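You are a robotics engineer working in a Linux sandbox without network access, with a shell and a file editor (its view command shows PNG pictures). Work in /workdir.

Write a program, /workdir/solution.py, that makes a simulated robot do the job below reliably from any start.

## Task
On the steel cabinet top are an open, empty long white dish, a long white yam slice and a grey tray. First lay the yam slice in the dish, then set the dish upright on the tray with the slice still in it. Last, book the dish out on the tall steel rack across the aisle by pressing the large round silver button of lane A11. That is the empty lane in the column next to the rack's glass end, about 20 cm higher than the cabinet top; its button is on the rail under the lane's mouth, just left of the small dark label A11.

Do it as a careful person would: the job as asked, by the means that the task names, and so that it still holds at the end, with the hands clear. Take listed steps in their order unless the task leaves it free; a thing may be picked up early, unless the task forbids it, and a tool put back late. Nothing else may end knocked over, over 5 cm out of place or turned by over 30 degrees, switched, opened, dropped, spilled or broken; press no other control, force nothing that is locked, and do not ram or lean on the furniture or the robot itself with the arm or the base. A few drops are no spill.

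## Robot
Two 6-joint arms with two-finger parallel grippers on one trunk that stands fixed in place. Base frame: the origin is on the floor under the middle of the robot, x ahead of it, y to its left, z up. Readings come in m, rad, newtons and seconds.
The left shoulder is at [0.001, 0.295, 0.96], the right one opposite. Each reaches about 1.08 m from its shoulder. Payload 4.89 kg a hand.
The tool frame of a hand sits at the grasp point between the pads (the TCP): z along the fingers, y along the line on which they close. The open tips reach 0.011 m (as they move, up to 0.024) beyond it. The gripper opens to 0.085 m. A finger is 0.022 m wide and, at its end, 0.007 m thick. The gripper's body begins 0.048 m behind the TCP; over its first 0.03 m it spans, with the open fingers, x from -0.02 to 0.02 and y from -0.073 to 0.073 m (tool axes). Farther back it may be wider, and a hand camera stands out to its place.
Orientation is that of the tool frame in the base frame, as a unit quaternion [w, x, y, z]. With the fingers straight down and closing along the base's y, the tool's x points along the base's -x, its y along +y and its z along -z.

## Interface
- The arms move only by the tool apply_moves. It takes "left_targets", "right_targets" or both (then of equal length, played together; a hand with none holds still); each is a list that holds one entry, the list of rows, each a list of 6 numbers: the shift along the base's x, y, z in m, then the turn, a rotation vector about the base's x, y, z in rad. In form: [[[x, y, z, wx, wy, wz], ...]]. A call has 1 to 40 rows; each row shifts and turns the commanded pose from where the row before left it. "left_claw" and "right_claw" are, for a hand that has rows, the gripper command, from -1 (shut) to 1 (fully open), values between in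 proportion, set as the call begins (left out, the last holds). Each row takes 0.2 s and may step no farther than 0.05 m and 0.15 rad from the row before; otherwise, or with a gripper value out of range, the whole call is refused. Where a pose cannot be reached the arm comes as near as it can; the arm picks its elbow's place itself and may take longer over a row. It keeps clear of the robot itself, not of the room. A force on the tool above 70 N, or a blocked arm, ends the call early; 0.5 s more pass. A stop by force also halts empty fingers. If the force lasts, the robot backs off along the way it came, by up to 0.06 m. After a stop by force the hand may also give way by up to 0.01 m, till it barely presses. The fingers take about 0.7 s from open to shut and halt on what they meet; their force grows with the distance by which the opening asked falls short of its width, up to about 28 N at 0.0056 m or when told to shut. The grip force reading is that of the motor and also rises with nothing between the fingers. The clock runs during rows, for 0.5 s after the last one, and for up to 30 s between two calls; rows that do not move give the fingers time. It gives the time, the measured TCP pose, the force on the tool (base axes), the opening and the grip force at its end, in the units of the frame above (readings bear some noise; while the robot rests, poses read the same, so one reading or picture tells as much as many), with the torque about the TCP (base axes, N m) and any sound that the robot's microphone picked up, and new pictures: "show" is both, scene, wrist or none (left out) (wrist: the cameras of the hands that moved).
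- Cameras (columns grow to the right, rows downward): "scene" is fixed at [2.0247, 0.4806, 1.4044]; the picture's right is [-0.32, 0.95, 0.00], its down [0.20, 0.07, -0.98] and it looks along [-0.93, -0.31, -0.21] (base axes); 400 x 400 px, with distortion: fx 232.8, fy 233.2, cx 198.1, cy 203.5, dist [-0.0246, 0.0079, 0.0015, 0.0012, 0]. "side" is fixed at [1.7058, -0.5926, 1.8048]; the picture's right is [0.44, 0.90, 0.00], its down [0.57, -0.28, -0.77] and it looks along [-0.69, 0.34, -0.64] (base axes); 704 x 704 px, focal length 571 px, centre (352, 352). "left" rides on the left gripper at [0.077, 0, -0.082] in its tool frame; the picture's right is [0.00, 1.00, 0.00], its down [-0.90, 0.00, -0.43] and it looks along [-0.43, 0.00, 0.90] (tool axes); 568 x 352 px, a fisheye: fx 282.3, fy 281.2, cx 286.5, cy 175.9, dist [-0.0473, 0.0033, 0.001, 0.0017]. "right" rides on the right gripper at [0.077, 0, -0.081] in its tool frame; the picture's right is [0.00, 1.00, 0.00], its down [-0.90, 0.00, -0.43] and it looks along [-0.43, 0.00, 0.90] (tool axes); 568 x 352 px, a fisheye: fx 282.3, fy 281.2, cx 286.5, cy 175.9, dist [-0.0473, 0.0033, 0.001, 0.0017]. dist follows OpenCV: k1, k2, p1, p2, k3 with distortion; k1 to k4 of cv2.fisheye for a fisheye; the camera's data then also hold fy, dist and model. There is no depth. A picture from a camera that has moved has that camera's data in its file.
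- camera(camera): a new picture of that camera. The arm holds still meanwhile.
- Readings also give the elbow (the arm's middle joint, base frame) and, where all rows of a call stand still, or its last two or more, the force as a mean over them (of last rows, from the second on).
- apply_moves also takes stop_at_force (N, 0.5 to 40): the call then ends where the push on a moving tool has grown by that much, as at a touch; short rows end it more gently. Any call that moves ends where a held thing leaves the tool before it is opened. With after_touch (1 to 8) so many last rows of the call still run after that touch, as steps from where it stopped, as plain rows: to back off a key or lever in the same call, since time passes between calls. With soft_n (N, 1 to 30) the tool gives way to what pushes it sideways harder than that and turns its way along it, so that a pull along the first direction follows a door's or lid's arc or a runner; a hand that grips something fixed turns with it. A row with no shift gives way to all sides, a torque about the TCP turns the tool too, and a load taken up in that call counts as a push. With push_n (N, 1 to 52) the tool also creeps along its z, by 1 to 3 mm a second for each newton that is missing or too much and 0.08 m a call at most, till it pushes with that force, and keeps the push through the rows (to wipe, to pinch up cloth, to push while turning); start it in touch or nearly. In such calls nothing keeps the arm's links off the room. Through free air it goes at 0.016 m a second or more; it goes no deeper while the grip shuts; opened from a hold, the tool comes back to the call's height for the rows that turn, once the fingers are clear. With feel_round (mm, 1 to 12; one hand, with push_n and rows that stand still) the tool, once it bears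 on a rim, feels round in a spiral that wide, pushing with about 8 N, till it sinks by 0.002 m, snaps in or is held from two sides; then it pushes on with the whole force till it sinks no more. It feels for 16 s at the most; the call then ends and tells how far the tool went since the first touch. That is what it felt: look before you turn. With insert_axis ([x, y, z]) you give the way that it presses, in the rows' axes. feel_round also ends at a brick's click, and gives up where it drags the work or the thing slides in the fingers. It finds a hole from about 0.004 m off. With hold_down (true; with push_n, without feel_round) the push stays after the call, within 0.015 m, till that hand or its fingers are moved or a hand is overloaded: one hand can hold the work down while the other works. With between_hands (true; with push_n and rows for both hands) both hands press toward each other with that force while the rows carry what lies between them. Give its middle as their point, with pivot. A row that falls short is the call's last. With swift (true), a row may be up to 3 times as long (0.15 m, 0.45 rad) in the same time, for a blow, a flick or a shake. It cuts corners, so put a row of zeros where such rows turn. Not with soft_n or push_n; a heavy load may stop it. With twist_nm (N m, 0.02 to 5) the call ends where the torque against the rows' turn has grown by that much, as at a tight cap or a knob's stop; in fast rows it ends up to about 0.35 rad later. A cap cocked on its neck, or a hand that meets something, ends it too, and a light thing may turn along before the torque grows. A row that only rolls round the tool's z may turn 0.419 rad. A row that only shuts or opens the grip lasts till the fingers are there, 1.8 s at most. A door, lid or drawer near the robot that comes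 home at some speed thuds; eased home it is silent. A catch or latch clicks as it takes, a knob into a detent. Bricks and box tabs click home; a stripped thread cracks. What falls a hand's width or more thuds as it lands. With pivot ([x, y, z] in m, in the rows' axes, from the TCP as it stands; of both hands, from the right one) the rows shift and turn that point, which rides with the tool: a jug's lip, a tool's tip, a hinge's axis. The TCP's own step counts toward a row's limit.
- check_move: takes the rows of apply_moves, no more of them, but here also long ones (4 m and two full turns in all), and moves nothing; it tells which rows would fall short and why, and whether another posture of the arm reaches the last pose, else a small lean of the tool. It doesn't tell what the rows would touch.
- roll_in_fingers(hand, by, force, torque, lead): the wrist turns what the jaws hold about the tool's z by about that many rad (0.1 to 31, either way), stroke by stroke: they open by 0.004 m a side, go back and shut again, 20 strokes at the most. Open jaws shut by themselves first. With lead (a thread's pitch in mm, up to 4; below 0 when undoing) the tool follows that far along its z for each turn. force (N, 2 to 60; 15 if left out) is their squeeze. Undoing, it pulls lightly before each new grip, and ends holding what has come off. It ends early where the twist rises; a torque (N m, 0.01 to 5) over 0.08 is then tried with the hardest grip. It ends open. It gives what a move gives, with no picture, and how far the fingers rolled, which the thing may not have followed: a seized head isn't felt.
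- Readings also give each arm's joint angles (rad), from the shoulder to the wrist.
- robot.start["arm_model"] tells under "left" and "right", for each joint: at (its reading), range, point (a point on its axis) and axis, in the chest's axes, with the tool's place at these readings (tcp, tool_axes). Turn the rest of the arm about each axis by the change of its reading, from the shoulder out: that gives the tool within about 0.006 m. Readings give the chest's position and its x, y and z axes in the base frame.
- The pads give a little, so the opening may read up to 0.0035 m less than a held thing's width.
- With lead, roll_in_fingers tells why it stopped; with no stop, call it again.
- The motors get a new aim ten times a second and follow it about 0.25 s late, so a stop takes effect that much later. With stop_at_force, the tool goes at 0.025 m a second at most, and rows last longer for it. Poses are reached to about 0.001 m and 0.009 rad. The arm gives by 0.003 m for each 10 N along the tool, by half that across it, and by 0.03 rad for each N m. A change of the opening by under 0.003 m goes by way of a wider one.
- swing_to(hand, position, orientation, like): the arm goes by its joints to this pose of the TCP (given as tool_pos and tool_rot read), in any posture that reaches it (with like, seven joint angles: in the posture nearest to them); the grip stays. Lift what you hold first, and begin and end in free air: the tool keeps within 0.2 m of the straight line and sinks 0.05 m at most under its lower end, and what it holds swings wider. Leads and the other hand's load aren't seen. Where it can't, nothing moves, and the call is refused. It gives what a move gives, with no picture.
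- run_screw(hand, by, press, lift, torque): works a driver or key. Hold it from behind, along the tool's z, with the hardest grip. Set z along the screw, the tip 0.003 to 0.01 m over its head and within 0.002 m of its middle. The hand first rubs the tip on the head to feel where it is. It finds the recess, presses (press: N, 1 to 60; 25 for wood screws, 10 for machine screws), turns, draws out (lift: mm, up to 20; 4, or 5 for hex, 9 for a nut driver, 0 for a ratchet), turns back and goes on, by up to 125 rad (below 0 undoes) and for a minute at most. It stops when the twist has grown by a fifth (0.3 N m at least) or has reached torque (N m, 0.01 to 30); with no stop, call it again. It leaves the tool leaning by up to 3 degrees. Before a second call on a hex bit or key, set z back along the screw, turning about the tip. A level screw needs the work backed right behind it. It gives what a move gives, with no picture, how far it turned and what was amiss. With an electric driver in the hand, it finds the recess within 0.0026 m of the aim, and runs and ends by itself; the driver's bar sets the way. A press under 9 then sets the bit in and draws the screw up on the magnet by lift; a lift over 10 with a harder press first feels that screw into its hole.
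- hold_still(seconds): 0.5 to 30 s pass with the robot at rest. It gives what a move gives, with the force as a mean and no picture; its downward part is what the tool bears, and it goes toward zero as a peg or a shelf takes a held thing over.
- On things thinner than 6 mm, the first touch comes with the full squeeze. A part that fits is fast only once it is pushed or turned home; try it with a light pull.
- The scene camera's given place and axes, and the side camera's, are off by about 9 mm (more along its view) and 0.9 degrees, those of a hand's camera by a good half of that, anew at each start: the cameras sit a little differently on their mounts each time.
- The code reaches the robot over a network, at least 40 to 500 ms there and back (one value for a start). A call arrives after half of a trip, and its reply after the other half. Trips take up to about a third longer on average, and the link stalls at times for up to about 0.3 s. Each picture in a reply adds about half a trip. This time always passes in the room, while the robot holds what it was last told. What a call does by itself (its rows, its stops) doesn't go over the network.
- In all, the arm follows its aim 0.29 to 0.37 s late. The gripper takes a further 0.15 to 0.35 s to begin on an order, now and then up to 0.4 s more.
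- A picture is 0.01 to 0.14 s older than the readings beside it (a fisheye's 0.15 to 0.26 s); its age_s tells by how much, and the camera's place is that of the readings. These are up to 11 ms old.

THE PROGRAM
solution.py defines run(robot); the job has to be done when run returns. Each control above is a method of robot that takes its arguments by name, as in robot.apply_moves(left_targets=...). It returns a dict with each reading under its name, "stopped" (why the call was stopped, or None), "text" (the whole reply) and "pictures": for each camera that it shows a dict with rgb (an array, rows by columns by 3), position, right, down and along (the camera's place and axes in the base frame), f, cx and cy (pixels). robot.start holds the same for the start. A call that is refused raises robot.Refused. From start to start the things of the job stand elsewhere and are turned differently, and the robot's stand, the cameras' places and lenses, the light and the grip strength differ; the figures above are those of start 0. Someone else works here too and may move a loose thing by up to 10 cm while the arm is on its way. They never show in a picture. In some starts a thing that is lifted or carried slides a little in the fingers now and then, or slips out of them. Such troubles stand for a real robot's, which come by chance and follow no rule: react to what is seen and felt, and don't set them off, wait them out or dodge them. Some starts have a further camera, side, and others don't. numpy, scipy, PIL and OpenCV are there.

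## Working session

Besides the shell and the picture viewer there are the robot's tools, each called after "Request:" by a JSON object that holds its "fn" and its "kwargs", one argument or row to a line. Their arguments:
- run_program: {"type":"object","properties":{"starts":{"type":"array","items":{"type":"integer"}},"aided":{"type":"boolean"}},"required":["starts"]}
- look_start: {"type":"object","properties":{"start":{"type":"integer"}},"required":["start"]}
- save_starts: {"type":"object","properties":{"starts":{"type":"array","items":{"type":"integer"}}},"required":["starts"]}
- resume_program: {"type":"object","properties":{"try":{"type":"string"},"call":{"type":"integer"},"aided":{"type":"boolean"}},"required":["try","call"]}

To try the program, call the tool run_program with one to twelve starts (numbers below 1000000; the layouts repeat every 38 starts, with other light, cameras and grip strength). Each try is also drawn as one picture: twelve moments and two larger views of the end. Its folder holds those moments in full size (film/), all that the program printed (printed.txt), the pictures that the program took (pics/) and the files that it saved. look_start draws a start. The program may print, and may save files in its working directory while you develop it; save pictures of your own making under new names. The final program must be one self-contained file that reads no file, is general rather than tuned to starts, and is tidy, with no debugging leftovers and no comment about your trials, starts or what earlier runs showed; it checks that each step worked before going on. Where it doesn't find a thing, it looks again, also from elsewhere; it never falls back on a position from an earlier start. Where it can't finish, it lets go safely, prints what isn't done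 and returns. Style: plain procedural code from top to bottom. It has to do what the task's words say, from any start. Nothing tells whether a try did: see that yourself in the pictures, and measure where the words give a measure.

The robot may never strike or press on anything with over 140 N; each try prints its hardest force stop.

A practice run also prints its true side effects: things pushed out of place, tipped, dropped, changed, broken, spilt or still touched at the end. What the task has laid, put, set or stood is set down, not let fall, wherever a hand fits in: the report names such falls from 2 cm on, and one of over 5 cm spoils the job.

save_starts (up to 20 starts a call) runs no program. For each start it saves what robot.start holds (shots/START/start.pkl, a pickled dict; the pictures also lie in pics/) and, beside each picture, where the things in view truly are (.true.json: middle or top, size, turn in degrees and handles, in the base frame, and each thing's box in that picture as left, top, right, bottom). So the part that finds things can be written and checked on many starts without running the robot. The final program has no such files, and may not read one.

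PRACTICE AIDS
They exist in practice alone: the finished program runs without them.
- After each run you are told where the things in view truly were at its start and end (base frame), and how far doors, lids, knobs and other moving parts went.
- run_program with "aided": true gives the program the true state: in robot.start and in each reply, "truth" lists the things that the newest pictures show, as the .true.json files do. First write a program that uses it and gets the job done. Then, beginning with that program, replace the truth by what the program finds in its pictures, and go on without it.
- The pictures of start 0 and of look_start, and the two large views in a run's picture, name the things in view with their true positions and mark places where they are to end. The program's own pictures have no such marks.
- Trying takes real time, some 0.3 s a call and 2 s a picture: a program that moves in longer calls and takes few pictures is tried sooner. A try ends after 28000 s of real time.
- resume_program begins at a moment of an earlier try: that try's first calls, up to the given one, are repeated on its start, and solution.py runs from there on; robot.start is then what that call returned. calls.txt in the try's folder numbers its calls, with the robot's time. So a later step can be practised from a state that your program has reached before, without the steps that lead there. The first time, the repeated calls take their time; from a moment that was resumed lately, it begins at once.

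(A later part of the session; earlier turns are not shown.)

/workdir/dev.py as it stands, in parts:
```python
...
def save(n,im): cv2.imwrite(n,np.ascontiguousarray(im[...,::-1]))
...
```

```bash
cd /workdir && cat src/40_rack.py
```

```text
# ---------------------------------------------------------------- finding lane A11

LABEL_CELL = 0.0004


def wall_frame(position, yaw):
    """A frame on an upright face that is seen looking along yaw: x to the right, y down, z into the face."""
    return frame(position, euler(yaw) @ np.array([[0.0, 0, 1], [-1, 0, 0], [0, -1, 0]]))


def rail_response(views, rays, ranges):
    """By ray, range and phase in height: how well level edges there fall into step with the rails' pitch."""
    phases, rail_count, slopes = 35, 7, np.linspace(-2.5, 2.5, 2501)
    heights = LANE_LEVEL + RAIL_PITCH * ((np.arange(rail_count * phases + 1) - 0.5) / phases - rail_count / 2)
    edges, count = 0.0, 0.0
    for view in views:
        eye = view["camera"][:3, 3]
        fan = eye + rays[:, None] + slopes[:, None] * UP
        at = np.clip(np.searchsorted(slopes, (heights - eye[2]) / ranges[:, None]), 0, len(slopes) - 1)
        step = np.abs(np.diff(sample(view["image"][..., 1], project(view, fan))[:, at]))
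        seen = visible(view, fan)[:, at[:, 1:]]
        step = step / (step + 10.0)
        step -= np.sum(step * seen, axis=-1, keepdims=True) / np.maximum(seen.sum(axis=-1, keepdims=True), 1)
        edges += (step * seen).reshape(len(rays), len(ranges), rail_count, phases).sum(axis=2)
        count += seen.sum(axis=-1) / phases
    half = round(RAIL_HEIGHT / 2 / RAIL_PITCH * phases)
    both_edges = (np.roll(edges, half, axis=-1) + np.roll(edges, -half, axis=-1)) / 2
    return both_edges / np.maximum(count, rail_count)[..., None]


def rack_corner(views):
    """The left end of the rack's front at the lane's level, from views above one another, or None.

    The front is the upright plane with the most rails on it; its end is where they leave off."""
    bearings, ranges = np.radians(np.arange(-60, 140, 1.5)), np.geomspace(0.25, 1.3, 110)
    rays = np.c_[np.cos(bearings), np.sin(bearings), 0 * bearings]
    rails, planes = rail_response(views, rays, ranges), []
    for yaw, distance in grid(np.radians(np.arange(130)), ranges[ranges < 0.9]).T:
        reach = distance / np.maximum(np.cos(bearings - yaw), 0.01)
        hits = np.flatnonzero(reach < ranges[-1])
        cells = np.searchsorted(np.sqrt(ranges[1:] * ranges[:-1]), reach[hits])
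        scores = np.sum(rails[hits, cells] * np.abs(rails[hits, cells]), axis=0)
        planes.append((scores.max(), np.argmax(scores), yaw, hits, cells))
    score, phase, yaw, hits, cells = max(planes, key=lambda plane: plane[0])
    if score < 0.2:
        return None
    along = maximum_filter(rails, (1, 5, 3), mode="wrap")[hits, cells, phase]
    end = np.argmax(np.cumsum(along - 0.22 * np.percentile(along, 95)))
    return wall_frame(np.r_[views[0]["camera"][:2, 3], LANE_LEVEL] + ranges[cells[end]] * rays[hits[end]], yaw)


def label_template():
    """The label A11 with a strip of rail round it, drawn from its strokes in mm."""
    letter = [[[-8.3, 3.1], [-5.9, -3.1], [-5.5, -3.1], [-3.0, 3.1]], [[-7.3, 0.9], [-4.0, 0.9]]]
    digit = np.array([[-1.1, -2.2], [0.85, -3.1], [0.85, 2.8], [-1.0, 2.8], [2.8, 2.8]])
    strokes = [np.round(np.array(stroke) * 10 + [134, 82]).astype(np.int32)
               for stroke in letter + [digit, digit + [5.55, 0]]]
    drawing = np.full((164, 268), 255, np.uint8)
    drawing[19:145, 18:250] = 0
    cv2.polylines(drawing, strokes, False, 255, 13)
    return cv2.resize(cv2.GaussianBlur(drawing.astype(np.float32), (0, 0), 5.5), (67, 41), interpolation=cv2.INTER_AREA)


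def find_label(view, wall, reach):
    """Where A11 reads best within reach of the wall frame's origin, and how well its worst character matches."""
    template, grey, matches = label_template(), view["picture"]["rgb"].mean(axis=-1, dtype=np.float32), []
    columns, rows = np.round(np.array(reach) / LABEL_CELL).astype(int)
    x, y = np.meshgrid(np.arange(-columns - 33, columns + 34), np.arange(-rows - 20, rows + 21))
    eye = view["camera"][:3, 3]
    for scale in np.geomspace(0.8, 1.2, 14):
        points = carried(wall, np.stack([x, y, 0 * x], axis=-1) * LABEL_CELL / scale)
        flat = sample(grey, project(view, points))
        scores = cv2.matchTemplate(flat, template, cv2.TM_CCOEFF_NORMED) + 0.05
        for left, right in ((9, 29), (28, 43), (42, 58)):
            character = cv2.matchTemplate(flat[9:-9, left:right - 67], template[9:-9, left:right], cv2.TM_CCOEFF_NORMED)
            scores = np.minimum(scores, cv2.dilate(character, np.ones((2, 2))))
        row, column = np.unravel_index(np.argmax(scores), scores.shape)
        place = eye + scale * (points[row + 20, column + 33] - eye)
        matches.append((frame(place, wall[:3, :3]), scores[row, column]))
    return max(matches, key=lambda match: match[1])


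def face(job, wall, distance):
    """A view of the wall frame's origin from that distance in front of it, or None."""
    yaw, pitch, spin = grid(np.radians([0, -12, -24, -36]), np.radians([90, 78, 66]), np.radians([0, -45, -90, 45]))
    sight = pointing(np.arctan2(wall[1, 2], wall[0, 2]) + yaw, pitch) @ euler(spin)
    goals = camera_at(wall[:3, 3] - distance * sight[:, :, 2], sight @ euler(0, 0.3))
    _, swing, wrist_spin = arm_angles("left", goals)
    cost = np.abs(yaw) + np.abs(pitch - np.pi / 2) + 0.15 * np.abs(wrist_spin) + 3 * np.maximum(0, swing - 0.85)
    return snap(job, "left") if go(job, "left", goals[np.argsort(cost)], FULL_OPENING, touch=10) else None


def find_lane(job):
    """The frame of the label A11: the rack is found from afar, then its rail is read from the end inward."""
    for place, distance in (([0.42, 0.25], 0.26), ([0.46, 0.15], 0.22), ([0.36, 0.2], 0.24)):
        views = []
        for height, azimuth in ((1.36, -5), (1.36, 60), (1.28, 60), (1.28, -5)):
            rotations = pointing(np.radians(azimuth), np.radians([50, 42]))
            if go(job, "left", camera_at(np.r_[place, height], rotations), FULL_OPENING):
                views.append(snap(job, "left"))
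        corner = rack_corner(views) if views and calibrate(job, "left", views) else None
        if corner is None:
            continue
        for along in (0.1, 0.32, -0.12):
            wall = corner @ frame([along, 0, 0])
            view = face(job, wall, distance)
            if view is not None:
                label, match = find_label(view, wall, (0.15, 0.05))
                if match > 0.83:
                    return label
    raise Stuck("the label of lane A11 was not found")


# ---------------------------------------------------------------- pressing its button

def sight_crossing(eyes, points):
    """The point on the second sight line that comes nearest to the first one."""
    first, second = unit(np.subtract(points, eyes))
    shares = np.linalg.lstsq(np.c_[first, -second], eyes[1] - eyes[0], rcond=None)[0]
    return eyes[1] + shares[1] * second


def aim_at_button(job, label):
    """Brings the fingers before the button; gives the label's frame as measured from two sides, or None."""
    first = face(job, label, 0.2)
    if first is None:
        return None
    label, match = find_label(first, label, (0.02, 0.02))
    inward = label[:3, 2]
    yaw, pitch, spin = grid(np.radians([0, -8, -16]), np.radians([90, 82, 74]), np.radians([0, -45, -90, 45]))
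    rotations = pointing(np.arctan2(inward[1], inward[0]) + yaw, pitch) @ euler(spin)
    touching = backed(frame(carried(label, LABEL_TO_BUTTON), rotations), SHUT_TIPS)
    _, swing, wrist_spin = arm_angles("left", touching)
    cost = np.abs(yaw) + np.abs(pitch - np.pi / 2) + 0.1 * np.abs(wrist_spin) + 3 * np.maximum(0, swing - 1.0)
    touching = touching[np.argsort(cost)]
    touching = touching[in_reach("left", shifted(touching, 0.025 * inward))]
    if match < 0.83 or not go(job, "left", shifted(touching, -0.04 * inward), touch=10):
        return None
    second = snap(job, "left")
    again, match = find_label(second, label, (0.025, 0.025))
    place = sight_crossing([first["camera"][:3, 3], second["camera"][:3, 3]], [label[:3, 3], again[:3, 3]])
    if match < 0.8 or np.linalg.norm(place - label[:3, 3]) > 0.03:
        return None
    return frame(place, label[:3, :3])


def press_button(job, label):
    """Pushes the shut fingertips onto the button in small steps until it is home; True where it gave way."""
    inward = label[:3, 2]
    touching = backed(frame(carried(label, LABEL_TO_BUTTON), tool_pose(job, "left")[:3, :3]), SHUT_TIPS)
    pause(job, "left", 1, 0.0)
    if not go(job, "left", shifted(touching, -0.012 * inward), touch=3, step=0.004):
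        return False
    pause(job, "left", 3)
    free, clicked, depths = np.array(job["now"]["left_contact_force"]), False, []
    for _ in range(26):
        play(job, "left", [[*(0.0012 * inward), 0.0, 0.0, 0.0]] + [STAND_STILL] * 3)
        push = (free - job["now"]["left_contact_force"]) @ inward
        clicked |= "click" in str(job["now"].get("heard"))
        if push > 1.5:
            depths.append(job["now"]["left_tool_pos"] @ inward)
        if push > 7.0:
            return clicked or depths[-1] - depths[0] > 0.003
    return clicked


def book_out(job):
    """Presses the button of lane A11, measuring it anew where it does not give way."""
    label = find_lane(job)
    for _ in range(3):
        measured = aim_at_button(job, label)
        pressed = measured is not None and press_button(job, measured)
        slide(job, "left", -0.08 * label[:3, 2], 0.01)
        if pressed:
            return
    raise Stuck("the button did not give way")


# ---------------------------------------------------------------- the job

def run(robot):
    steps = ["the slice is not in the dish", "the dish is not on the tray", "lane A11 is not booked out"]
    job = {"robot": robot, "now": robot.start, "mount": {"left": np.eye(4), "right": np.eye(4)}, "held": None,
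           "sweeps": itertools.cycle([0, 9, -9]), "doubted": {}, "tried": {"slice": [], "dish": []}, "done": 0}
    try:
        fill_and_serve(job)
        book_out(job)
        print("Done: the slice is in the dish, the dish is on the tray and lane A11 is booked out.")
    except (Stuck, robot.Refused) as trouble:
        let_go(job)
        print(f"Not done ({trouble}):", "; ".join(steps[job["done"]:]))
```

```bash
cd /workdir && python3 -c "
from PIL import Image
ims=[Image.open(f'runs/019_start760/pics/{n}_left.png').convert('RGB') for n in (145,148)]
w,h=ims[0].size
o=Image.new('RGB',(w*2,h*4))
for i,m in enumerate(ims): o.paste(m.resize((w*2,h*2),Image.LANCZOS),(0,i*h*2))
o.save('/tmp/v760.png')
"
```

```text
(no output)
```

View /tmp/v760.png

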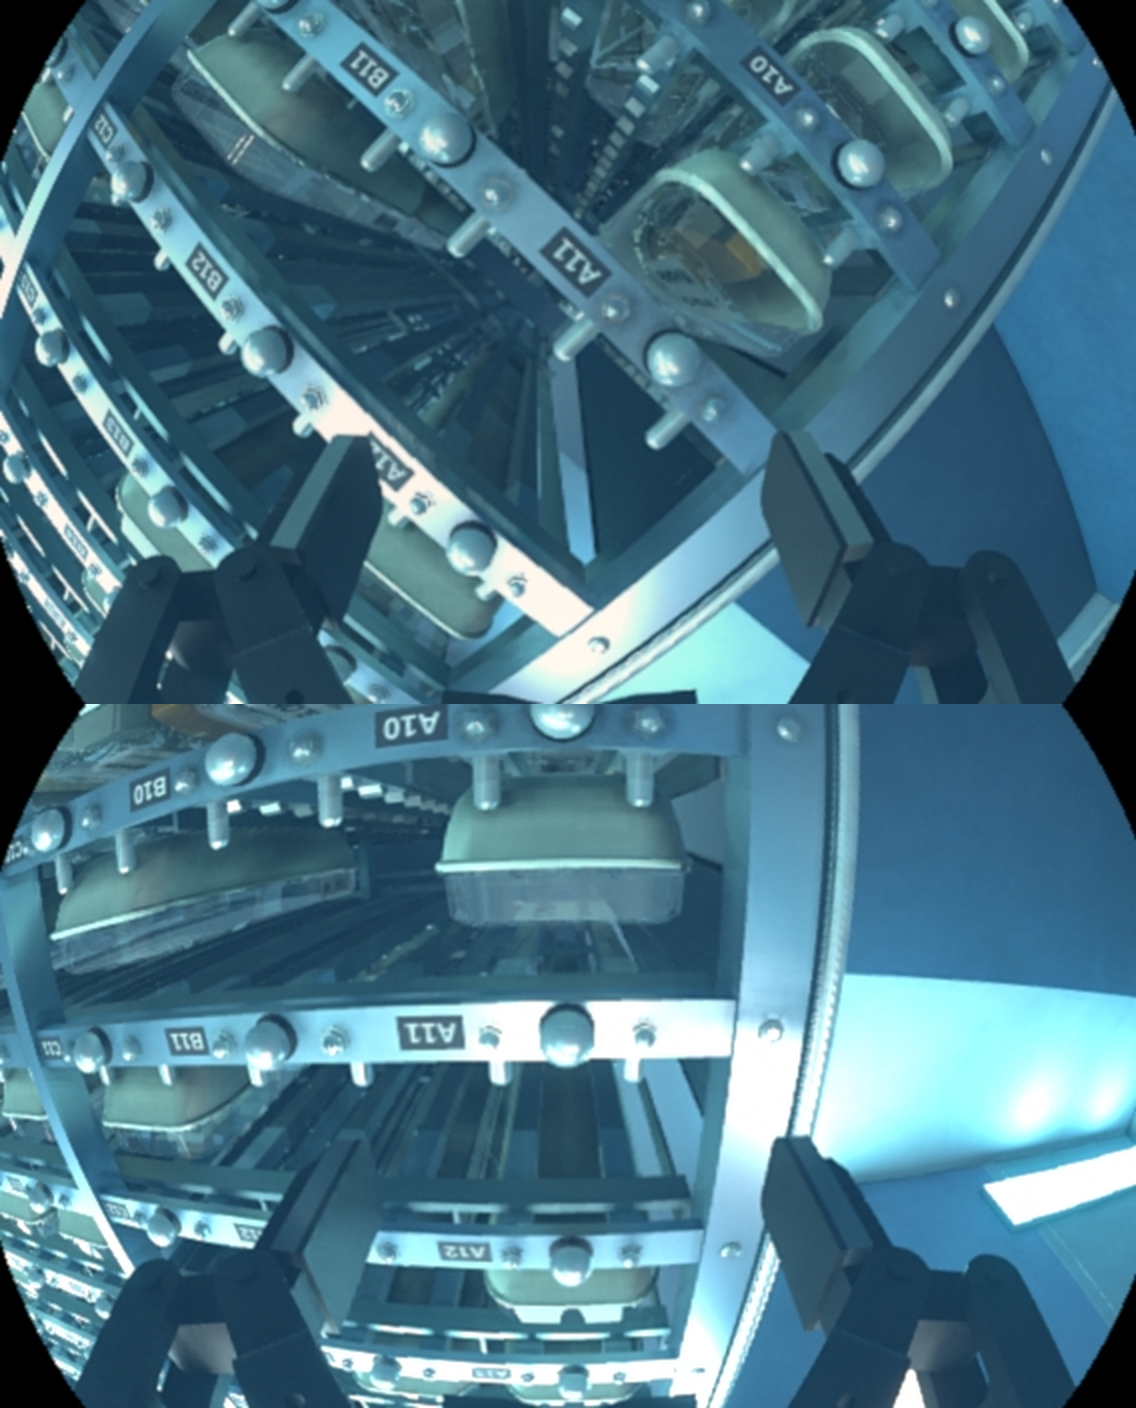

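Request:
{"fn": "run_program", "kwargs": {
  "starts": [761,767,782,783,786,788,791,792,794,795,796,797],
  "aided": false
}}

```text
start 761: the program ran to its end; ended at 293 s after 166 calls; force stops 0; side effects: none; picture: runs/020_start761/film.png
truly, at the start (base frame, m): yam slice middle [0.727, -0.756, 0.952], turned 125.0 degrees; long dish middle [0.722, -0.395, 0.958], turned 77.0 degrees; service tray middle [1.016, -0.637, 0.95], turned -99.0 degrees
truly, at the end (base frame, m): yam slice middle [1.02, -0.639, 0.96], turned 79.0 degrees; long dish middle [1.019, -0.637, 0.962], turned 82.0 degrees; service tray middle [1.016, -0.637, 0.95], turned -99.0 degrees; lane a eleven button middle [0.605, 0.884, 1.149], slid to -0.0 (shut 0.0, open 0.004); lane a ten button middle [0.605, 0.884, 1.044], slid to -0.0 (shut 0.0, open 0.004); lane a twelve button middle [0.605, 0.884, 1.254], slid to -0.0 (shut 0.0, open 0.004); lane b eleven button middle [0.715, 0.884, 1.149], slid to -0.0 (shut 0.0, open 0.004); lane b ten button middle [0.715, 0.884, 1.044], slid to -0.0 (shut 0.0, open 0.004); lane a nine button middle [0.605, 0.884, 0.939], slid to -0.0 (shut 0.0, open 0.004); lane a thirteen button middle [0.605, 0.884, 1.359], slid to -0.0 (shut 0.0, open 0.004); lane c eleven button middle [0.825, 0.884, 1.149], slid to -0.0 (shut 0.0, open 0.004); lane b nine button middle [0.715, 0.884, 0.939], slid to -0.0 (shut 0.0, open 0.004); lane b thirteen button middle [0.715, 0.884, 1.359], slid to -0.0 (shut 0.0, open 0.004); lane c ten button middle [0.825, 0.884, 1.044], slid to -0.0 (shut 0.0, open 0.004); lane c twelve button middle [0.825, 0.884, 1.254], slid to -0.0 (shut 0.0, open 0.004); dish lid middle [0.605, 1.048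, 1.115], turned -90.0 degrees
truly, parts that move: top tool drawer unit drawer slides from 0 (shut) to 480 (open) mm: 0 at the start, 0 to 0 on the way, 0 at the end; second tool drawer unit drawer slides from 0 (shut) to 480 (open) mm: 0 at the start, 0 to 0 on the way, 0 at the end; lane c eleven button slides from 0 (shut) to 4 (open) mm: -0 at the start, -0 to -0 on the way, -0 at the end; lane b nine button slides from 0 (shut) to 4 (open) mm: -0 at the start, -0 to -0 on the way, -0 at the end; lane c ten button slides from 0 (shut) to 4 (open) mm: -0 at the start, -0 to -0 on the way, -0 at the end; lane c twelve button slides from 0 (shut) to 4 (open) mm: -0 at the start, -0 to -0 on the way, -0 at the end; lane c nine button slides from 0 (shut) to 4 (open) mm: -0 at the start, -0 to -0 on the way, -0 at the end; lane c thirteen button slides from 0 (shut) to 4 (open) mm: -0 at the start, -0 to -0 on the way, -0 at the end
The slice has slipped out of the fingers.
The slice does not show where it was seen.
The slice has slipped out of the fingers.
Done: the slice is in the dish, the dish is on the tray and lane A11 is booked out.

start 767: the program ran to its end; ended at 218 s after 122 calls; force stops 0; side effects: none; picture: runs/020_start767/film.png
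truly, at the start (base frame, m): yam slice middle [0.75, -0.84, 0.952], turned -108.0 degrees; long dish middle [0.641, -0.506, 0.958], turned 136.0 degrees; service tray middle [1.016, -0.484, 0.95], turned -73.0 degrees
truly, at the end (base frame, m): yam slice middle [1.014, -0.485, 0.96], turned -73.0 degrees; long dish middle [1.015, -0.485, 0.962], turned 108.0 degrees; service tray middle [1.016, -0.484, 0.95], turned -73.0 degrees; lane a eleven button middle [0.505, 0.834, 1.149], slid to -0.0 (shut 0.0, open 0.004); lane a twelve button middle [0.505, 0.834, 1.254], slid to -0.0 (shut 0.0, open 0.004); lane a ten button middle [0.505, 0.834, 1.044], slid to -0.0 (shut 0.0, open 0.004); lane b eleven button middle [0.615, 0.834, 1.149], slid to -0.0 (shut 0.0, open 0.004); lane b ten button middle [0.615, 0.834, 1.044], slid to -0.0 (shut 0.0, open 0.004); lane a thirteen button middle [0.505, 0.834, 1.359], slid to -0.0 (shut 0.0, open 0.004); lane a nine button middle [0.505, 0.834, 0.939], slid to -0.0 (shut 0.0, open 0.004); lane c eleven button middle [0.725, 0.834, 1.149], slid to -0.0 (shut 0.0, open 0.004); lane b thirteen button middle [0.615, 0.834, 1.359], slid to -0.0 (shut 0.0, open 0.004); lane b nine button middle [0.615, 0.834, 0.939], slid to -0.0 (shut 0.0, open 0.004); lane c twelve button middle [0.725, 0.834, 1.254], slid to -0.0 (shut 0.0, open 0.004); lane c ten button middle [0.725, 0.834, 1.044], slid to -0.0 (shut 0.0, open 0.004); dish lid middle [0.505, 0.998, 1.115], turned -90.0 degrees
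truly, parts that move: top tool drawer unit drawer slides from 0 (shut) to 480 (open) mm: 0 at the start, 0 to 0 on the way, 0 at the end; second tool drawer unit drawer slides from 0 (shut) to 480 (open) mm: 0 at the start, 0 to 0 on the way, 0 at the end; lane a eleven button slides from 0 (shut) to 4 (open) mm: -0 at the start, -0 to 4 on the way, -0 at the end; lane c eleven button slides from 0 (shut) to 4 (open) mm: -0 at the start, -0 to -0 on the way, -0 at the end; lane c ten button slides from 0 (shut) to 4 (open) mm: -0 at the start, -0 to -0 on the way, -0 at the end; lane c nine button slides from 0 (shut) to 4 (open) mm: -0 at the start, -0 to -0 on the way, -0 at the end; lane a ten button slides from 0 (shut) to 4 (open) mm: -0 at the start, -0 to -0 on the way, -0 at the end; lane a twelve button slides from 0 (shut) to 4 (open) mm: -0 at the start, -0 to -0 on the way, -0 at the end
Done: the slice is in the dish, the dish is on the tray and lane A11 is booked out.

start 782: the program ran to its end; ended at 224 s after 121 calls; force stops 0; side effects: none; picture: runs/020_start782/film.png
truly, at the start (base frame, m): yam slice middle [0.68, -0.59, 0.952], turned -178.0 degrees; long dish middle [0.664, -0.322, 0.958], turned 63.0 degrees; service tray middle [0.938, -0.301, 0.95], turned -90.0 degrees; lane a eleven button middle [0.505, 0.834, 1.149], slid to -0.0 (shut 0.0, open 0.004)
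truly, at the end (base frame, m): yam slice middle [0.937, -0.3, 0.96], turned -93.0 degrees; long dish middle [0.937, -0.301, 0.962], turned 90.0 degrees; service tray middle [0.938, -0.301, 0.95], turned -90.0 degrees; lane a eleven button middle [0.505, 0.834, 1.149], slid to -0.0 (shut 0.0, open 0.004); lane a ten button middle [0.505, 0.834, 1.044], slid to -0.0 (shut 0.0, open 0.004); lane a twelve button middle [0.505, 0.834, 1.254], slid to -0.0 (shut 0.0, open 0.004); lane b eleven button middle [0.615, 0.834, 1.149], slid to -0.0 (shut 0.0, open 0.004); lane b ten button middle [0.615, 0.834, 1.044], slid to -0.0 (shut 0.0, open 0.004); lane b twelve button middle [0.615, 0.834, 1.254], slid to -0.0 (shut 0.0, open 0.004); lane a nine button middle [0.505, 0.834, 0.939], slid to -0.0 (shut 0.0, open 0.004); lane a thirteen button middle [0.505, 0.834, 1.359], slid to -0.0 (shut 0.0, open 0.004); lane c eleven button middle [0.725, 0.834, 1.149], slid to -0.0 (shut 0.0, open 0.004); lane b nine button middle [0.615, 0.834, 0.939], slid to -0.0 (shut 0.0, open 0.004); lane b thirteen button middle [0.615, 0.834, 1.359], slid to -0.0 (shut 0.0, open 0.004); lane c ten button middle [0.725, 0.834, 1.044], slid to -0.0 (shut 0.0, open 0.004); lane c twelve button middle [0.725, 0.834, 1.254], slid to -0.0 (shut 0.0, open 0.004)
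truly, parts that move: lane a eleven button slides from 0 (shut) to 4 (open) mm: -0 at the start, -0 to 4 on the way, -0 at the end; lane a ten button slides from 0 (shut) to 4 (open) mm: -0 at the start, -0 to -0 on the way, -0 at the end; lane a twelve button slides from 0 (shut) to 4 (open) mm: -0 at the start, -0 to -0 on the way, -0 at the end; lane b eleven button slides from 0 (shut) to 4 (open) mm: -0 at the start, -0 to -0 on the way, -0 at the end; lane b ten button slides from 0 (shut) to 4 (open) mm: -0 at the start, -0 to -0 on the way, -0 at the end; lane b twelve button slides from 0 (shut) to 4 (open) mm: -0 at the start, -0 to -0 on the way, -0 at the end; lane a nine button slides from 0 (shut) to 4 (open) mm: -0 at the start, -0 to -0 on the way, -0 at the end; lane a thirteen button slides from 0 (shut) to 4 (open) mm: -0 at the start, -0 to -0 on the way, -0 at the end
Done: the slice is in the dish, the dish is on the tray and lane A11 is booked out.

start 783: the program ran to its end; ended at 230 s after 123 calls; force stops 0; side effects: none; picture: runs/020_start783/film.png
truly, at the start (base frame, m): yam slice middle [0.578, -0.87, 0.952], turned -61.0 degrees; long dish middle [0.691, -0.423, 0.958], turned 82.0 degrees; service tray middle [0.99, -0.62, 0.95], turned -93.0 degrees; lane a eleven button middle [0.505, 0.834, 1.149], slid to -0.0 (shut 0.0, open 0.004)
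truly, at the end (base frame, m): yam slice middle [0.991, -0.619, 0.96], turned -93.0 degrees; long dish middle [0.99, -0.619, 0.962], turned 87.0 degrees; service tray middle [0.99, -0.62, 0.95], turned -93.0 degrees; lane a eleven button middle [0.505, 0.834, 1.149], slid to -0.0 (shut 0.0, open 0.004); lane a twelve button middle [0.505, 0.834, 1.254], slid to -0.0 (shut 0.0, open 0.004); lane a ten button middle [0.505, 0.834, 1.044], slid to -0.0 (shut 0.0, open 0.004); lane b eleven button middle [0.615, 0.834, 1.149], slid to -0.0 (shut 0.0, open 0.004); lane b twelve button middle [0.615, 0.834, 1.254], slid to -0.0 (shut 0.0, open 0.004); lane b ten button middle [0.615, 0.834, 1.044], slid to -0.0 (shut 0.0, open 0.004); lane a thirteen button middle [0.505, 0.834, 1.359], slid to -0.0 (shut 0.0, open 0.004); lane a nine button middle [0.505, 0.834, 0.939], slid to -0.0 (shut 0.0, open 0.004); lane c eleven button middle [0.725, 0.834, 1.149], slid to -0.0 (shut 0.0, open 0.004); lane b thirteen button middle [0.615, 0.834, 1.359], slid to -0.0 (shut 0.0, open 0.004); lane b nine button middle [0.615, 0.834, 0.939], slid to -0.0 (shut 0.0, open 0.004); lane c twelve button middle [0.725, 0.834, 1.254], slid to -0.0 (shut 0.0, open 0.004); lane c ten button middle [0.725, 0.834, 1.044], slid to -0.0 (shut 0.0, open 0.004)
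truly, parts that move: lane a eleven button slides from 0 (shut) to 4 (open) mm: -0 at the start, -0 to 4 on the way, -0 at the end; top tool drawer unit drawer slides from 0 (shut) to 480 (open) mm: 0 at the start, 0 to 0 on the way, 0 at the end; second tool drawer unit drawer slides from 0 (shut) to 480 (open) mm: 0 at the start, 0 to 0 on the way, 0 at the end; lane a twelve button slides from 0 (shut) to 4 (open) mm: -0 at the start, -0 to -0 on the way, -0 at the end; lane b eleven button slides from 0 (shut) to 4 (open) mm: -0 at the start, -0 to -0 on the way, -0 at the end; lane a ten button slides from 0 (shut) to 4 (open) mm: -0 at the start, -0 to -0 on the way, -0 at the end; lane b twelve button slides from 0 (shut) to 4 (open) mm: -0 at the start, -0 to -0 on the way, -0 at the end; lane b ten button slides from 0 (shut) to 4 (open) mm: -0 at the start, -0 to -0 on the way, -0 at the end
Done: the slice is in the dish, the dish is on the tray and lane A11 is booked out.

start 786: the program ran to its end; ended at 261 s after 136 calls; force stops 0; side effects: none; picture: runs/020_start786/film.png
truly, at the start (base frame, m): yam slice middle [0.656, -0.795, 0.952], turned 1.0 degrees; long dish middle [0.713, -0.466, 0.958], turned -86.0 degrees; service tray middle [0.964, -0.581, 0.95], turned -96.0 degrees
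truly, at the end (base frame, m): yam slice middle [0.964, -0.584, 0.96], turned 84.0 degrees; long dish middle [0.963, -0.582, 0.962], turned -96.0 degrees; service tray middle [0.964, -0.581, 0.95], turned -96.0 degrees; lane a eleven button middle [0.505, 0.884, 1.149], slid to -0.0 (shut 0.0, open 0.004); lane a ten button middle [0.505, 0.884, 1.044], slid to -0.0 (shut 0.0, open 0.004); lane a twelve button middle [0.505, 0.884, 1.254], slid to -0.0 (shut 0.0, open 0.004); lane b eleven button middle [0.615, 0.884, 1.149], slid to -0.0 (shut 0.0, open 0.004); lane b ten button middle [0.615, 0.884, 1.044], slid to -0.0 (shut 0.0, open 0.004); lane b twelve button middle [0.615, 0.884, 1.254], slid to -0.0 (shut 0.0, open 0.004); lane a nine button middle [0.505, 0.884, 0.939], slid to -0.0 (shut 0.0, open 0.004); lane a thirteen button middle [0.505, 0.884, 1.359], slid to -0.0 (shut 0.0, open 0.004); lane c eleven button middle [0.725, 0.884, 1.149], slid to -0.0 (shut 0.0, open 0.004); lane b nine button middle [0.615, 0.884, 0.939], slid to -0.0 (shut 0.0, open 0.004); lane b thirteen button middle [0.615, 0.884, 1.359], slid to -0.0 (shut 0.0, open 0.004); lane c ten button middle [0.725, 0.884, 1.044], slid to -0.0 (shut 0.0, open 0.004); lane c twelve button middle [0.725, 0.884, 1.254], slid to -0.0 (shut 0.0, open 0.004)
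truly, parts that move: top tool drawer unit drawer slides from 0 (shut) to 480 (open) mm: 0 at the start, 0 to 0 on the way, 0 at the end; second tool drawer unit drawer slides from 0 (shut) to 480 (open) mm: 0 at the start, 0 to 0 on the way, 0 at the end; lane a eleven button slides from 0 (shut) to 4 (open) mm: -0 at the start, -0 to 4 on the way, -0 at the end; lane a twelve button slides from 0 (shut) to 4 (open) mm: -0 at the start, -0 to -0 on the way, -0 at the end; lane b eleven button slides from 0 (shut) to 4 (open) mm: -0 at the start, -0 to -0 on the way, -0 at the end; lane b twelve button slides from 0 (shut) to 4 (open) mm: -0 at the start, -0 to -0 on the way, -0 at the end; lane a thirteen button slides from 0 (shut) to 4 (open) mm: -0 at the start, -0 to -0 on the way, -0 at the end; lane b thirteen button slides from 0 (shut) to 4 (open) mm: -0 at the start, -0 to -0 on the way, -0 at the end
The slice does not show where it was seen.
The fingers got no grip on the slice.
Done: the slice is in the dish, the dish is on the tray and lane A11 is booked out.

start 788: the program ran to its end; ended at 231 s after 123 calls; force stops 0; side effects: none; picture: runs/020_start788/film.png
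truly, at the start (base frame, m): yam slice middle [0.835, -0.508, 0.952], turned 176.0 degrees; long dish middle [0.658, -0.215, 0.958], turned -90.0 degrees; service tray middle [0.902, -0.253, 0.95], turned 86.0 degrees; lane a eleven button middle [0.505, 0.884, 1.149], slid to -0.0 (shut 0.0, open 0.004)
truly, at the end (base frame, m): yam slice middle [0.903, -0.256, 0.96], turned -95.0 degrees; long dish middle [0.903, -0.254, 0.962], turned -94.0 degrees; service tray middle [0.902, -0.253, 0.95], turned 86.0 degrees; lane a eleven button middle [0.505, 0.884, 1.149], slid to -0.0 (shut 0.0, open 0.004); lane a ten button middle [0.505, 0.884, 1.044], slid to -0.0 (shut 0.0, open 0.004); lane a twelve button middle [0.505, 0.884, 1.254], slid to -0.0 (shut 0.0, open 0.004); lane b eleven button middle [0.615, 0.884, 1.149], slid to -0.0 (shut 0.0, open 0.004); lane b ten button middle [0.615, 0.884, 1.044], slid to -0.0 (shut 0.0, open 0.004); lane b twelve button middle [0.615, 0.884, 1.254], slid to -0.0 (shut 0.0, open 0.004); lane a nine button middle [0.505, 0.884, 0.939], slid to -0.0 (shut 0.0, open 0.004); lane a thirteen button middle [0.505, 0.884, 1.359], slid to -0.0 (shut 0.0, open 0.004); lane c eleven button middle [0.725, 0.884, 1.149], slid to -0.0 (shut 0.0, open 0.004); lane b nine button middle [0.615, 0.884, 0.939], slid to -0.0 (shut 0.0, open 0.004); lane b thirteen button middle [0.615, 0.884, 1.359], slid to -0.0 (shut 0.0, open 0.004); lane c ten button middle [0.725, 0.884, 1.044], slid to -0.0 (shut 0.0, open 0.004); lane c twelve button middle [0.725, 0.884, 1.254], slid to -0.0 (shut 0.0, open 0.004)
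truly, parts that move: lane a eleven button slides from 0 (shut) to 4 (open) mm: -0 at the start, -0 to 4 on the way, -0 at the end; lane a twelve button slides from 0 (shut) to 4 (open) mm: -0 at the start, -0 to -0 on the way, -0 at the end; lane b eleven button slides from 0 (shut) to 4 (open) mm: -0 at the start, -0 to -0 on the way, -0 at the end; lane a ten button slides from 0 (shut) to 4 (open) mm: -0 at the start, -0 to -0 on the way, -0 at the end; lane b twelve button slides from 0 (shut) to 4 (open) mm: -0 at the start, -0 to -0 on the way, -0 at the end; lane b ten button slides from 0 (shut) to 4 (open) mm: -0 at the start, -0 to -0 on the way, -0 at the end; lane a thirteen button slides from 0 (shut) to 4 (open) mm: -0 at the start, -0 to -0 on the way, -0 at the end; lane b thirteen button slides from 0 (shut) to 4 (open) mm: -0 at the start, -0 to -0 on the way, -0 at the end
Done: the slice is in the dish, the dish is on the tray and lane A11 is booked out.

start 791: the program ran to its end; ended at 285 s after 132 calls; force stops 0; side effects: none; picture: runs/020_start791/film.png
truly, at the start (base frame, m): yam slice middle [0.695, -0.865, 0.952], turned 10.0 degrees; long dish middle [0.652, -0.504, 0.958], turned -72.0 degrees; service tray middle [0.979, -0.457, 0.95], turned -109.0 degrees; lane a eleven button middle [0.555, 0.784, 1.149], slid to -0.0 (shut 0.0, open 0.004)
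truly, at the end (base frame, m): yam slice middle [0.975, -0.455, 0.96], turned -110.0 degrees; long dish middle [0.974, -0.454, 0.962], turned 71.0 degrees; service tray middle [0.979, -0.457, 0.95], turned -109.0 degrees; lane a eleven button middle [0.555, 0.784, 1.149], slid to -0.0 (shut 0.0, open 0.004); lane a ten button middle [0.555, 0.784, 1.044], slid to -0.0 (shut 0.0, open 0.004); lane a twelve button middle [0.555, 0.784, 1.254], slid to -0.0 (shut 0.0, open 0.004); lane b eleven button middle [0.665, 0.784, 1.149], slid to -0.0 (shut 0.0, open 0.004); lane b ten button middle [0.665, 0.784, 1.044], slid to -0.0 (shut 0.0, open 0.004); lane b twelve button middle [0.665, 0.784, 1.254], slid to -0.0 (shut 0.0, open 0.004); lane a nine button middle [0.555, 0.784, 0.939], slid to -0.0 (shut 0.0, open 0.004); lane a thirteen button middle [0.555, 0.784, 1.359], slid to -0.0 (shut 0.0, open 0.004); lane c eleven button middle [0.775, 0.784, 1.149], slid to -0.0 (shut 0.0, open 0.004); lane b nine button middle [0.665, 0.784, 0.939], slid to -0.0 (shut 0.0, open 0.004); lane b thirteen button middle [0.665, 0.784, 1.359], slid to -0.0 (shut 0.0, open 0.004); dish lid middle [0.555, 0.948, 1.115], turned -90.0 degrees; lane c ten button middle [0.775, 0.784, 1.044], slid to -0.0 (shut 0.0, open 0.004)
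truly, parts that move: lane a eleven button slides from 0 (shut) to 4 (open) mm: -0 at the start, -0 to 4 on the way, -0 at the end; top tool drawer unit drawer slides from 0 (shut) to 480 (open) mm: 0 at the start, 0 to 0 on the way, 0 at the end; second tool drawer unit drawer slides from 0 (shut) to 480 (open) mm: 0 at the start, 0 to 0 on the way, 0 at the end; lane a thirteen button slides from 0 (shut) to 4 (open) mm: -0 at the start, -0 to -0 on the way, -0 at the end; lane a twelve button slides from 0 (shut) to 4 (open) mm: -0 at the start, -0 to -0 on the way, -0 at the end; lane a ten button slides from 0 (shut) to 4 (open) mm: -0 at the start, -0 to -0 on the way, -0 at the end; lane b eleven button slides from 0 (shut) to 4 (open) mm: -0 at the start, -0 to -0 on the way, -0 at the end; lane b twelve button slides from 0 (shut) to 4 (open) mm: -0 at the start, -0 to -0 on the way, -0 at the end
The slice does not show where it was seen.
Done: the slice is in the dish, the dish is on the tray and lane A11 is booked out.

start 792: the program ran to its end; ended at 305 s after 132 calls; force stops 0; side effects: none; picture: runs/020_start792/film.png
truly, at the start (base frame, m): yam slice middle [0.627, -0.704, 0.952], turned -62.0 degrees; long dish middle [0.708, -0.422, 0.958], turned -90.0 degrees; service tray middle [0.973, -0.641, 0.95], turned -110.0 degrees
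truly, at the end (base frame, m): yam slice middle [0.975, -0.645, 0.96], turned -114.0 degrees; long dish middle [0.973, -0.642, 0.962], turned -110.0 degrees; service tray middle [0.973, -0.641, 0.95], turned -110.0 degrees; lane a eleven button middle [0.555, 0.834, 1.149], slid to -0.0 (shut 0.0, open 0.004); lane a twelve button middle [0.555, 0.834, 1.254], slid to -0.0 (shut 0.0, open 0.004); lane a ten button middle [0.555, 0.834, 1.044], slid to -0.0 (shut 0.0, open 0.004); lane b eleven button middle [0.665, 0.834, 1.149], slid to -0.0 (shut 0.0, open 0.004); lane b twelve button middle [0.665, 0.834, 1.254], slid to -0.0 (shut 0.0, open 0.004); lane b ten button middle [0.665, 0.834, 1.044], slid to -0.0 (shut 0.0, open 0.004); lane a thirteen button middle [0.555, 0.834, 1.359], slid to -0.0 (shut 0.0, open 0.004); lane a nine button middle [0.555, 0.834, 0.939], slid to -0.0 (shut 0.0, open 0.004); lane c eleven button middle [0.775, 0.834, 1.149], slid to -0.0 (shut 0.0, open 0.004); lane b thirteen button middle [0.665, 0.834, 1.359], slid to -0.0 (shut 0.0, open 0.004); lane b nine button middle [0.665, 0.834, 0.939], slid to -0.0 (shut 0.0, open 0.004); lane c twelve button middle [0.775, 0.834, 1.254], slid to -0.0 (shut 0.0, open 0.004); lane c ten button middle [0.775, 0.834, 1.044], slid to -0.0 (shut 0.0, open 0.004)
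truly, parts that move: top tool drawer unit drawer slides from 0 (shut) to 480 (open) mm: 0 at the start, 0 to 0 on the way, 0 at the end; second tool drawer unit drawer slides from 0 (shut) to 480 (open) mm: 0 at the start, 0 to 0 on the way, 0 at the end; lane a eleven button slides from 0 (shut) to 4 (open) mm: -0 at the start, -0 to 4 on the way, -0 at the end; lane b eleven button slides from 0 (shut) to 4 (open) mm: -0 at the start, -0 to -0 on the way, -0 at the end; lane b twelve button slides from 0 (shut) to 4 (open) mm: -0 at the start, -0 to -0 on the way, -0 at the end; lane a thirteen button slides from 0 (shut) to 4 (open) mm: -0 at the start, -0 to -0 on the way, -0 at the end; lane c eleven button slides from 0 (shut) to 4 (open) mm: -0 at the start, -0 to -0 on the way, -0 at the end; lane b thirteen button slides from 0 (shut) to 4 (open) mm: -0 at the start, -0 to -0 on the way, -0 at the end
The slice does not show where it was seen.
The slice is not held well and is set down.
Done: the slice is in the dish, the dish is on the tray and lane A11 is booked out.

start 794: the program ran to its end; ended at 249 s after 124 calls; force stops 0; side effects: none; picture: runs/020_start794/film.png
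truly, at the start (base frame, m): yam slice middle [0.663, -0.704, 0.952], turned 77.0 degrees; long dish middle [0.688, -0.301, 0.958], turned 84.0 degrees; service tray middle [0.996, -0.274, 0.95], turned -54.0 degrees
truly, at the end (base frame, m): yam slice middle [0.997, -0.271, 0.96], turned 125.0 degrees; long dish middle [0.995, -0.274, 0.962], turned 126.0 degrees; service tray middle [0.996, -0.274, 0.95], turned -54.0 degrees; lane a eleven button middle [0.555, 0.884, 1.149], slid to -0.0 (shut 0.0, open 0.004); lane a ten button middle [0.555, 0.884, 1.044], slid to -0.0 (shut 0.0, open 0.004); lane a twelve button middle [0.555, 0.884, 1.254], slid to -0.0 (shut 0.0, open 0.004); lane b eleven button middle [0.665, 0.884, 1.149], slid to -0.0 (shut 0.0, open 0.004); lane b ten button middle [0.665, 0.884, 1.044], slid to -0.0 (shut 0.0, open 0.004); lane a nine button middle [0.555, 0.884, 0.939], slid to -0.0 (shut 0.0, open 0.004); lane a thirteen button middle [0.555, 0.884, 1.359], slid to -0.0 (shut 0.0, open 0.004); lane c eleven button middle [0.775, 0.884, 1.149], slid to -0.0 (shut 0.0, open 0.004); lane b nine button middle [0.665, 0.884, 0.939], slid to -0.0 (shut 0.0, open 0.004); lane b thirteen button middle [0.665, 0.884, 1.359], slid to -0.0 (shut 0.0, open 0.004); lane c ten button middle [0.775, 0.884, 1.044], slid to -0.0 (shut 0.0, open 0.004); lane c twelve button middle [0.775, 0.884, 1.254], slid to -0.0 (shut 0.0, open 0.004); dish lid middle [0.555, 1.048, 1.115], turned -90.0 degrees
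truly, parts that move: top tool drawer unit drawer slides from 0 (shut) to 480 (open) mm: 0 at the start, 0 to 0 on the way, 0 at the end; lane a eleven button slides from 0 (shut) to 4 (open) mm: -0 at the start, -0 to 4 on the way, -0 at the end; lane c eleven button slides from 0 (shut) to 4 (open) mm: -0 at the start, -0 to -0 on the way, -0 at the end; lane c ten button slides from 0 (shut) to 4 (open) mm: -0 at the start, -0 to -0 on the way, -0 at the end; lane a fourteen button slides from 0 (shut) to 4 (open) mm: -0 at the start, -0 to -0 on the way, -0 at the end; lane b fourteen button slides from 0 (shut) to 4 (open) mm: -0 at the start, -0 to -0 on the way, -0 at the end; lane c nine button slides from 0 (shut) to 4 (open) mm: -0 at the start, -0 to -0 on the way, -0 at the end; lane a twelve button slides from 0 (shut) to 4 (open) mm: -0 at the start, -0 to -0 on the way, -0 at the end
Done: the slice is in the dish, the dish is on the tray and lane A11 is booked out.

start 795: the program ran to its end; ended at 236 s after 118 calls; force stops 0; side effects: none; picture: runs/020_start795/film.png
truly, at the start (base frame, m): yam slice middle [0.705, -0.7, 0.952], turned -138.0 degrees; long dish middle [0.665, -0.258, 0.958], turned 3.0 degrees; service tray middle [1.026, -0.645, 0.95], turned -77.0 degrees; lane a eleven button middle [0.505, 0.784, 1.149], slid to -0.0 (shut 0.0, open 0.004)
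truly, at the end (base frame, m): yam slice middle [1.028, -0.644, 0.96], turned 104.0 degrees; long dish middle [1.029, -0.644, 0.962], turned -76.0 degrees; service tray middle [1.026, -0.645, 0.95], turned -77.0 degrees; lane a eleven button middle [0.505, 0.784, 1.149], slid to -0.0 (shut 0.0, open 0.004); lane a twelve button middle [0.505, 0.784, 1.254], slid to -0.0 (shut 0.0, open 0.004); lane a ten button middle [0.505, 0.784, 1.044], slid to -0.0 (shut 0.0, open 0.004); lane b eleven button middle [0.615, 0.784, 1.149], slid to -0.0 (shut 0.0, open 0.004); lane b twelve button middle [0.615, 0.784, 1.254], slid to -0.0 (shut 0.0, open 0.004); lane b ten button middle [0.615, 0.784, 1.044], slid to -0.0 (shut 0.0, open 0.004); lane a thirteen button middle [0.505, 0.784, 1.359], slid to -0.0 (shut 0.0, open 0.004); lane a nine button middle [0.505, 0.784, 0.939], slid to -0.0 (shut 0.0, open 0.004); lane c eleven button middle [0.725, 0.784, 1.149], slid to -0.0 (shut 0.0, open 0.004); lane b thirteen button middle [0.615, 0.784, 1.359], slid to -0.0 (shut 0.0, open 0.004); lane b nine button middle [0.615, 0.784, 0.939], slid to -0.0 (shut 0.0, open 0.004); lane c twelve button middle [0.725, 0.784, 1.254], slid to -0.0 (shut 0.0, open 0.004); lane c ten button middle [0.725, 0.784, 1.044], slid to -0.0 (shut 0.0, open 0.004)
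truly, parts that move: lane a eleven button slides from 0 (shut) to 4 (open) mm: -0 at the start, -0 to 4 on the way, -0 at the end; top tool drawer unit drawer slides from 0 (shut) to 480 (open) mm: 0 at the start, 0 to 0 on the way, 0 at the end; lane a thirteen button slides from 0 (shut) to 4 (open) mm: -0 at the start, -0 to -0 on the way, -0 at the end; lane a twelve button slides from 0 (shut) to 4 (open) mm: -0 at the start, -0 to -0 on the way, -0 at the end; lane b eleven button slides from 0 (shut) to 4 (open) mm: -0 at the start, -0 to -0 on the way, -0 at the end; lane b twelve button slides from 0 (shut) to 4 (open) mm: -0 at the start, -0 to -0 on the way, -0 at the end; lane b ten button slides from 0 (shut) to 4 (open) mm: -0 at the start, -0 to -0 on the way, -0 at the end; lane b thirteen button slides from 0 (shut) to 4 (open) mm: -0 at the start, -0 to -0 on the way, -0 at the end
The dish is not held well and is set down.
Done: the slice is in the dish, the dish is on the tray and lane A11 is booked out.

start 796: the program ran to its end; ended at 295 s after 141 calls; force stops 0; side effects: none; picture: runs/020_start796/film.png
truly, at the start (base frame, m): yam slice middle [0.156, -0.896, 0.952], turned -178.0 degrees; long dish middle [0.31, -0.691, 0.958], turned -135.0 degrees; service tray middle [0.48, -0.918, 0.95], turned -135.0 degrees; lane a eleven button middle [0.982, 0.198, 1.149], slid to -0.0 (shut 0.0, open 0.004)
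truly, at the end (base frame, m): yam slice middle [0.48, -0.921, 0.96], turned -134.0 degrees; long dish middle [0.48, -0.92, 0.962], turned -135.0 degrees; service tray middle [0.48, -0.918, 0.95], turned -135.0 degrees; lane a eleven button middle [0.982, 0.198, 1.149], slid to -0.0 (shut 0.0, open 0.004); lane a ten button middle [0.982, 0.198, 1.044], slid to -0.0 (shut 0.0, open 0.004); lane a twelve button middle [0.982, 0.198, 1.254], slid to -0.0 (shut 0.0, open 0.004); lane b eleven button middle [1.06, 0.12, 1.149], slid to -0.0 (shut 0.0, open 0.004); lane b ten button middle [1.06, 0.12, 1.044], slid to -0.0 (shut 0.0, open 0.004); lane b twelve button middle [1.06, 0.12, 1.254], slid to -0.0 (shut 0.0, open 0.004); lane a nine button middle [0.982, 0.198, 0.939], slid to -0.0 (shut 0.0, open 0.004); lane a thirteen button middle [0.982, 0.198, 1.359], slid to -0.0 (shut 0.0, open 0.004); lane c eleven button middle [1.138, 0.042, 1.149], slid to -0.0 (shut 0.0, open 0.004); lane b nine button middle [1.06, 0.12, 0.939], slid to -0.0 (shut 0.0, open 0.004); lane b thirteen button middle [1.06, 0.12, 1.359], slid to -0.0 (shut 0.0, open 0.004); lane c ten button middle [1.138, 0.042, 1.044], slid to -0.0 (shut 0.0, open 0.004); lane c twelve button middle [1.138, 0.042, 1.254], slid to -0.0 (shut 0.0, open 0.004)
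truly, parts that move: lane a eleven button slides from 0 (shut) to 4 (open) mm: -0 at the start, -0 to 4 on the way, -0 at the end; lane a twelve button slides from 0 (shut) to 4 (open) mm: -0 at the start, -0 to -0 on the way, -0 at the end; lane a ten button slides from 0 (shut) to 4 (open) mm: -0 at the start, -0 to -0 on the way, -0 at the end; lane a thirteen button slides from 0 (shut) to 4 (open) mm: -0 at the start, -0 to -0 on the way, -0 at the end; lane b eleven button slides from 0 (shut) to 4 (open) mm: -0 at the start, -0 to -0 on the way, -0 at the end; lane b ten button slides from 0 (shut) to 4 (open) mm: -0 at the start, -0 to -0 on the way, -0 at the end; lane b twelve button slides from 0 (shut) to 4 (open) mm: -0 at the start, -0 to -0 on the way, -0 at the end; lane a nine button slides from 0 (shut) to 4 (open) mm: -0 at the start, -0 to -0 on the way, -0 at the end
Done: the slice is in the dish, the dish is on the tray and lane A11 is booked out.

start 797: the program ran to its end; ended at 278 s after 135 calls; force stops 0; side effects: none; picture: runs/020_start797/film.png
truly, at the start (base frame, m): yam slice middle [0.763, -0.781, 0.952], turned 18.0 degrees; long dish middle [0.734, -0.408, 0.958], turned 116.0 degrees; service tray middle [1.017, -0.342, 0.95], turned 92.0 degrees; lane a eleven button middle [0.605, 0.834, 1.149], slid to -0.0 (shut 0.0, open 0.004)
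truly, at the end (base frame, m): yam slice middle [1.017, -0.34, 0.96], turned 89.0 degrees; long dish middle [1.017, -0.343, 0.962], turned 92.0 degrees; service tray middle [1.017, -0.342, 0.95], turned 92.0 degrees; lane a eleven button middle [0.605, 0.834, 1.149], slid to -0.0 (shut 0.0, open 0.004); lane a twelve button middle [0.605, 0.834, 1.254], slid to -0.0 (shut 0.0, open 0.004); lane a ten button middle [0.605, 0.834, 1.044], slid to -0.0 (shut 0.0, open 0.004); lane b eleven button middle [0.715, 0.834, 1.149], slid to -0.0 (shut 0.0, open 0.004); lane b twelve button middle [0.715, 0.834, 1.254], slid to -0.0 (shut 0.0, open 0.004); lane b ten button middle [0.715, 0.834, 1.044], slid to -0.0 (shut 0.0, open 0.004); lane a thirteen button middle [0.605, 0.834, 1.359], slid to -0.0 (shut 0.0, open 0.004); lane c eleven button middle [0.825, 0.834, 1.149], slid to -0.0 (shut 0.0, open 0.004); lane b thirteen button middle [0.715, 0.834, 1.359], slid to -0.0 (shut 0.0, open 0.004); lane b nine button middle [0.715, 0.834, 0.939], slid to -0.0 (shut 0.0, open 0.004); lane c twelve button middle [0.825, 0.834, 1.254], slid to -0.0 (shut 0.0, open 0.004); dish lid middle [0.605, 0.998, 1.115], turned -90.0 degrees; lane c ten button middle [0.825, 0.834, 1.044], slid to -0.0 (shut 0.0, open 0.004)
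truly, parts that move: lane a eleven button slides from 0 (shut) to 4 (open) mm: -0 at the start, -0 to 4 on the way, -0 at the end; top tool drawer unit drawer slides from 0 (shut) to 480 (open) mm: 0 at the start, 0 to 0 on the way, 0 at the end; second tool drawer unit drawer slides from 0 (shut) to 480 (open) mm: 0 at the start, 0 to 0 on the way, 0 at the end; lane a twelve button slides from 0 (shut) to 4 (open) mm: -0 at the start, -0 to -0 on the way, -0 at the end; lane b eleven button slides from 0 (shut) to 4 (open) mm: -0 at the start, -0 to -0 on the way, -0 at the end; lane b twelve button slides from 0 (shut) to 4 (open) mm: -0 at the start, -0 to -0 on the way, -0 at the end; lane a thirteen button slides from 0 (shut) to 4 (open) mm: -0 at the start, -0 to -0 on the way, -0 at the end; lane b ten button slides from 0 (shut) to 4 (open) mm: -0 at the start, -0 to -0 on the way, -0 at the end
The fingers got no grip on the slice.
Done: the slice is in the dish, the dish is on the tray and lane A11 is booked out.
```

```bash
cd /workdir && ls runs/020_start761/pics | grep left.png | tail -4 && tail -26 runs/020_start761/calls.txt && python3 -c "
from PIL import Image
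import glob
fs=sorted(glob.glob('runs/020_start761/pics/*_left.png'))[-1:]
m=Image.open(fs[0]).convert('RGB'); w,h=m.size
m.resize((w*2,h*2),Image.LANCZOS).save('/tmp/v761.png')
"; md5sum solution.py runs/020_start761/solution.py
```

```text
163_left.png
168_left.png
171_left.png
174_left.png
141 255.0 s apply_moves
142 255.2 s check_move
143 258.0 s apply_moves
144 259.1 s apply_moves
145 261.2 s apply_moves
146 261.2 s check_move
147 264.3 s apply_moves
148 265.6 s apply_moves
149 267.1 s apply_moves
150 268.7 s apply_moves
151 270.1 s apply_moves
152 271.6 s apply_moves
153 273.1 s apply_moves
154 274.6 s apply_moves
155 276.1 s apply_moves
156 277.6 s apply_moves
157 279.1 s apply_moves
158 280.5 s apply_moves
159 282.0 s apply_moves
160 283.5 s apply_moves
161 285.0 s apply_moves
162 286.5 s apply_moves
163 288.0 s apply_moves
164 289.4 s apply_moves
165 290.9 s apply_moves
166 293.4 s apply_moves
6397908baeb5e40311bc1e23639127cb  solution.py
6397908baeb5e40311bc1e23639127cb  runs/020_start761/solution.py
```

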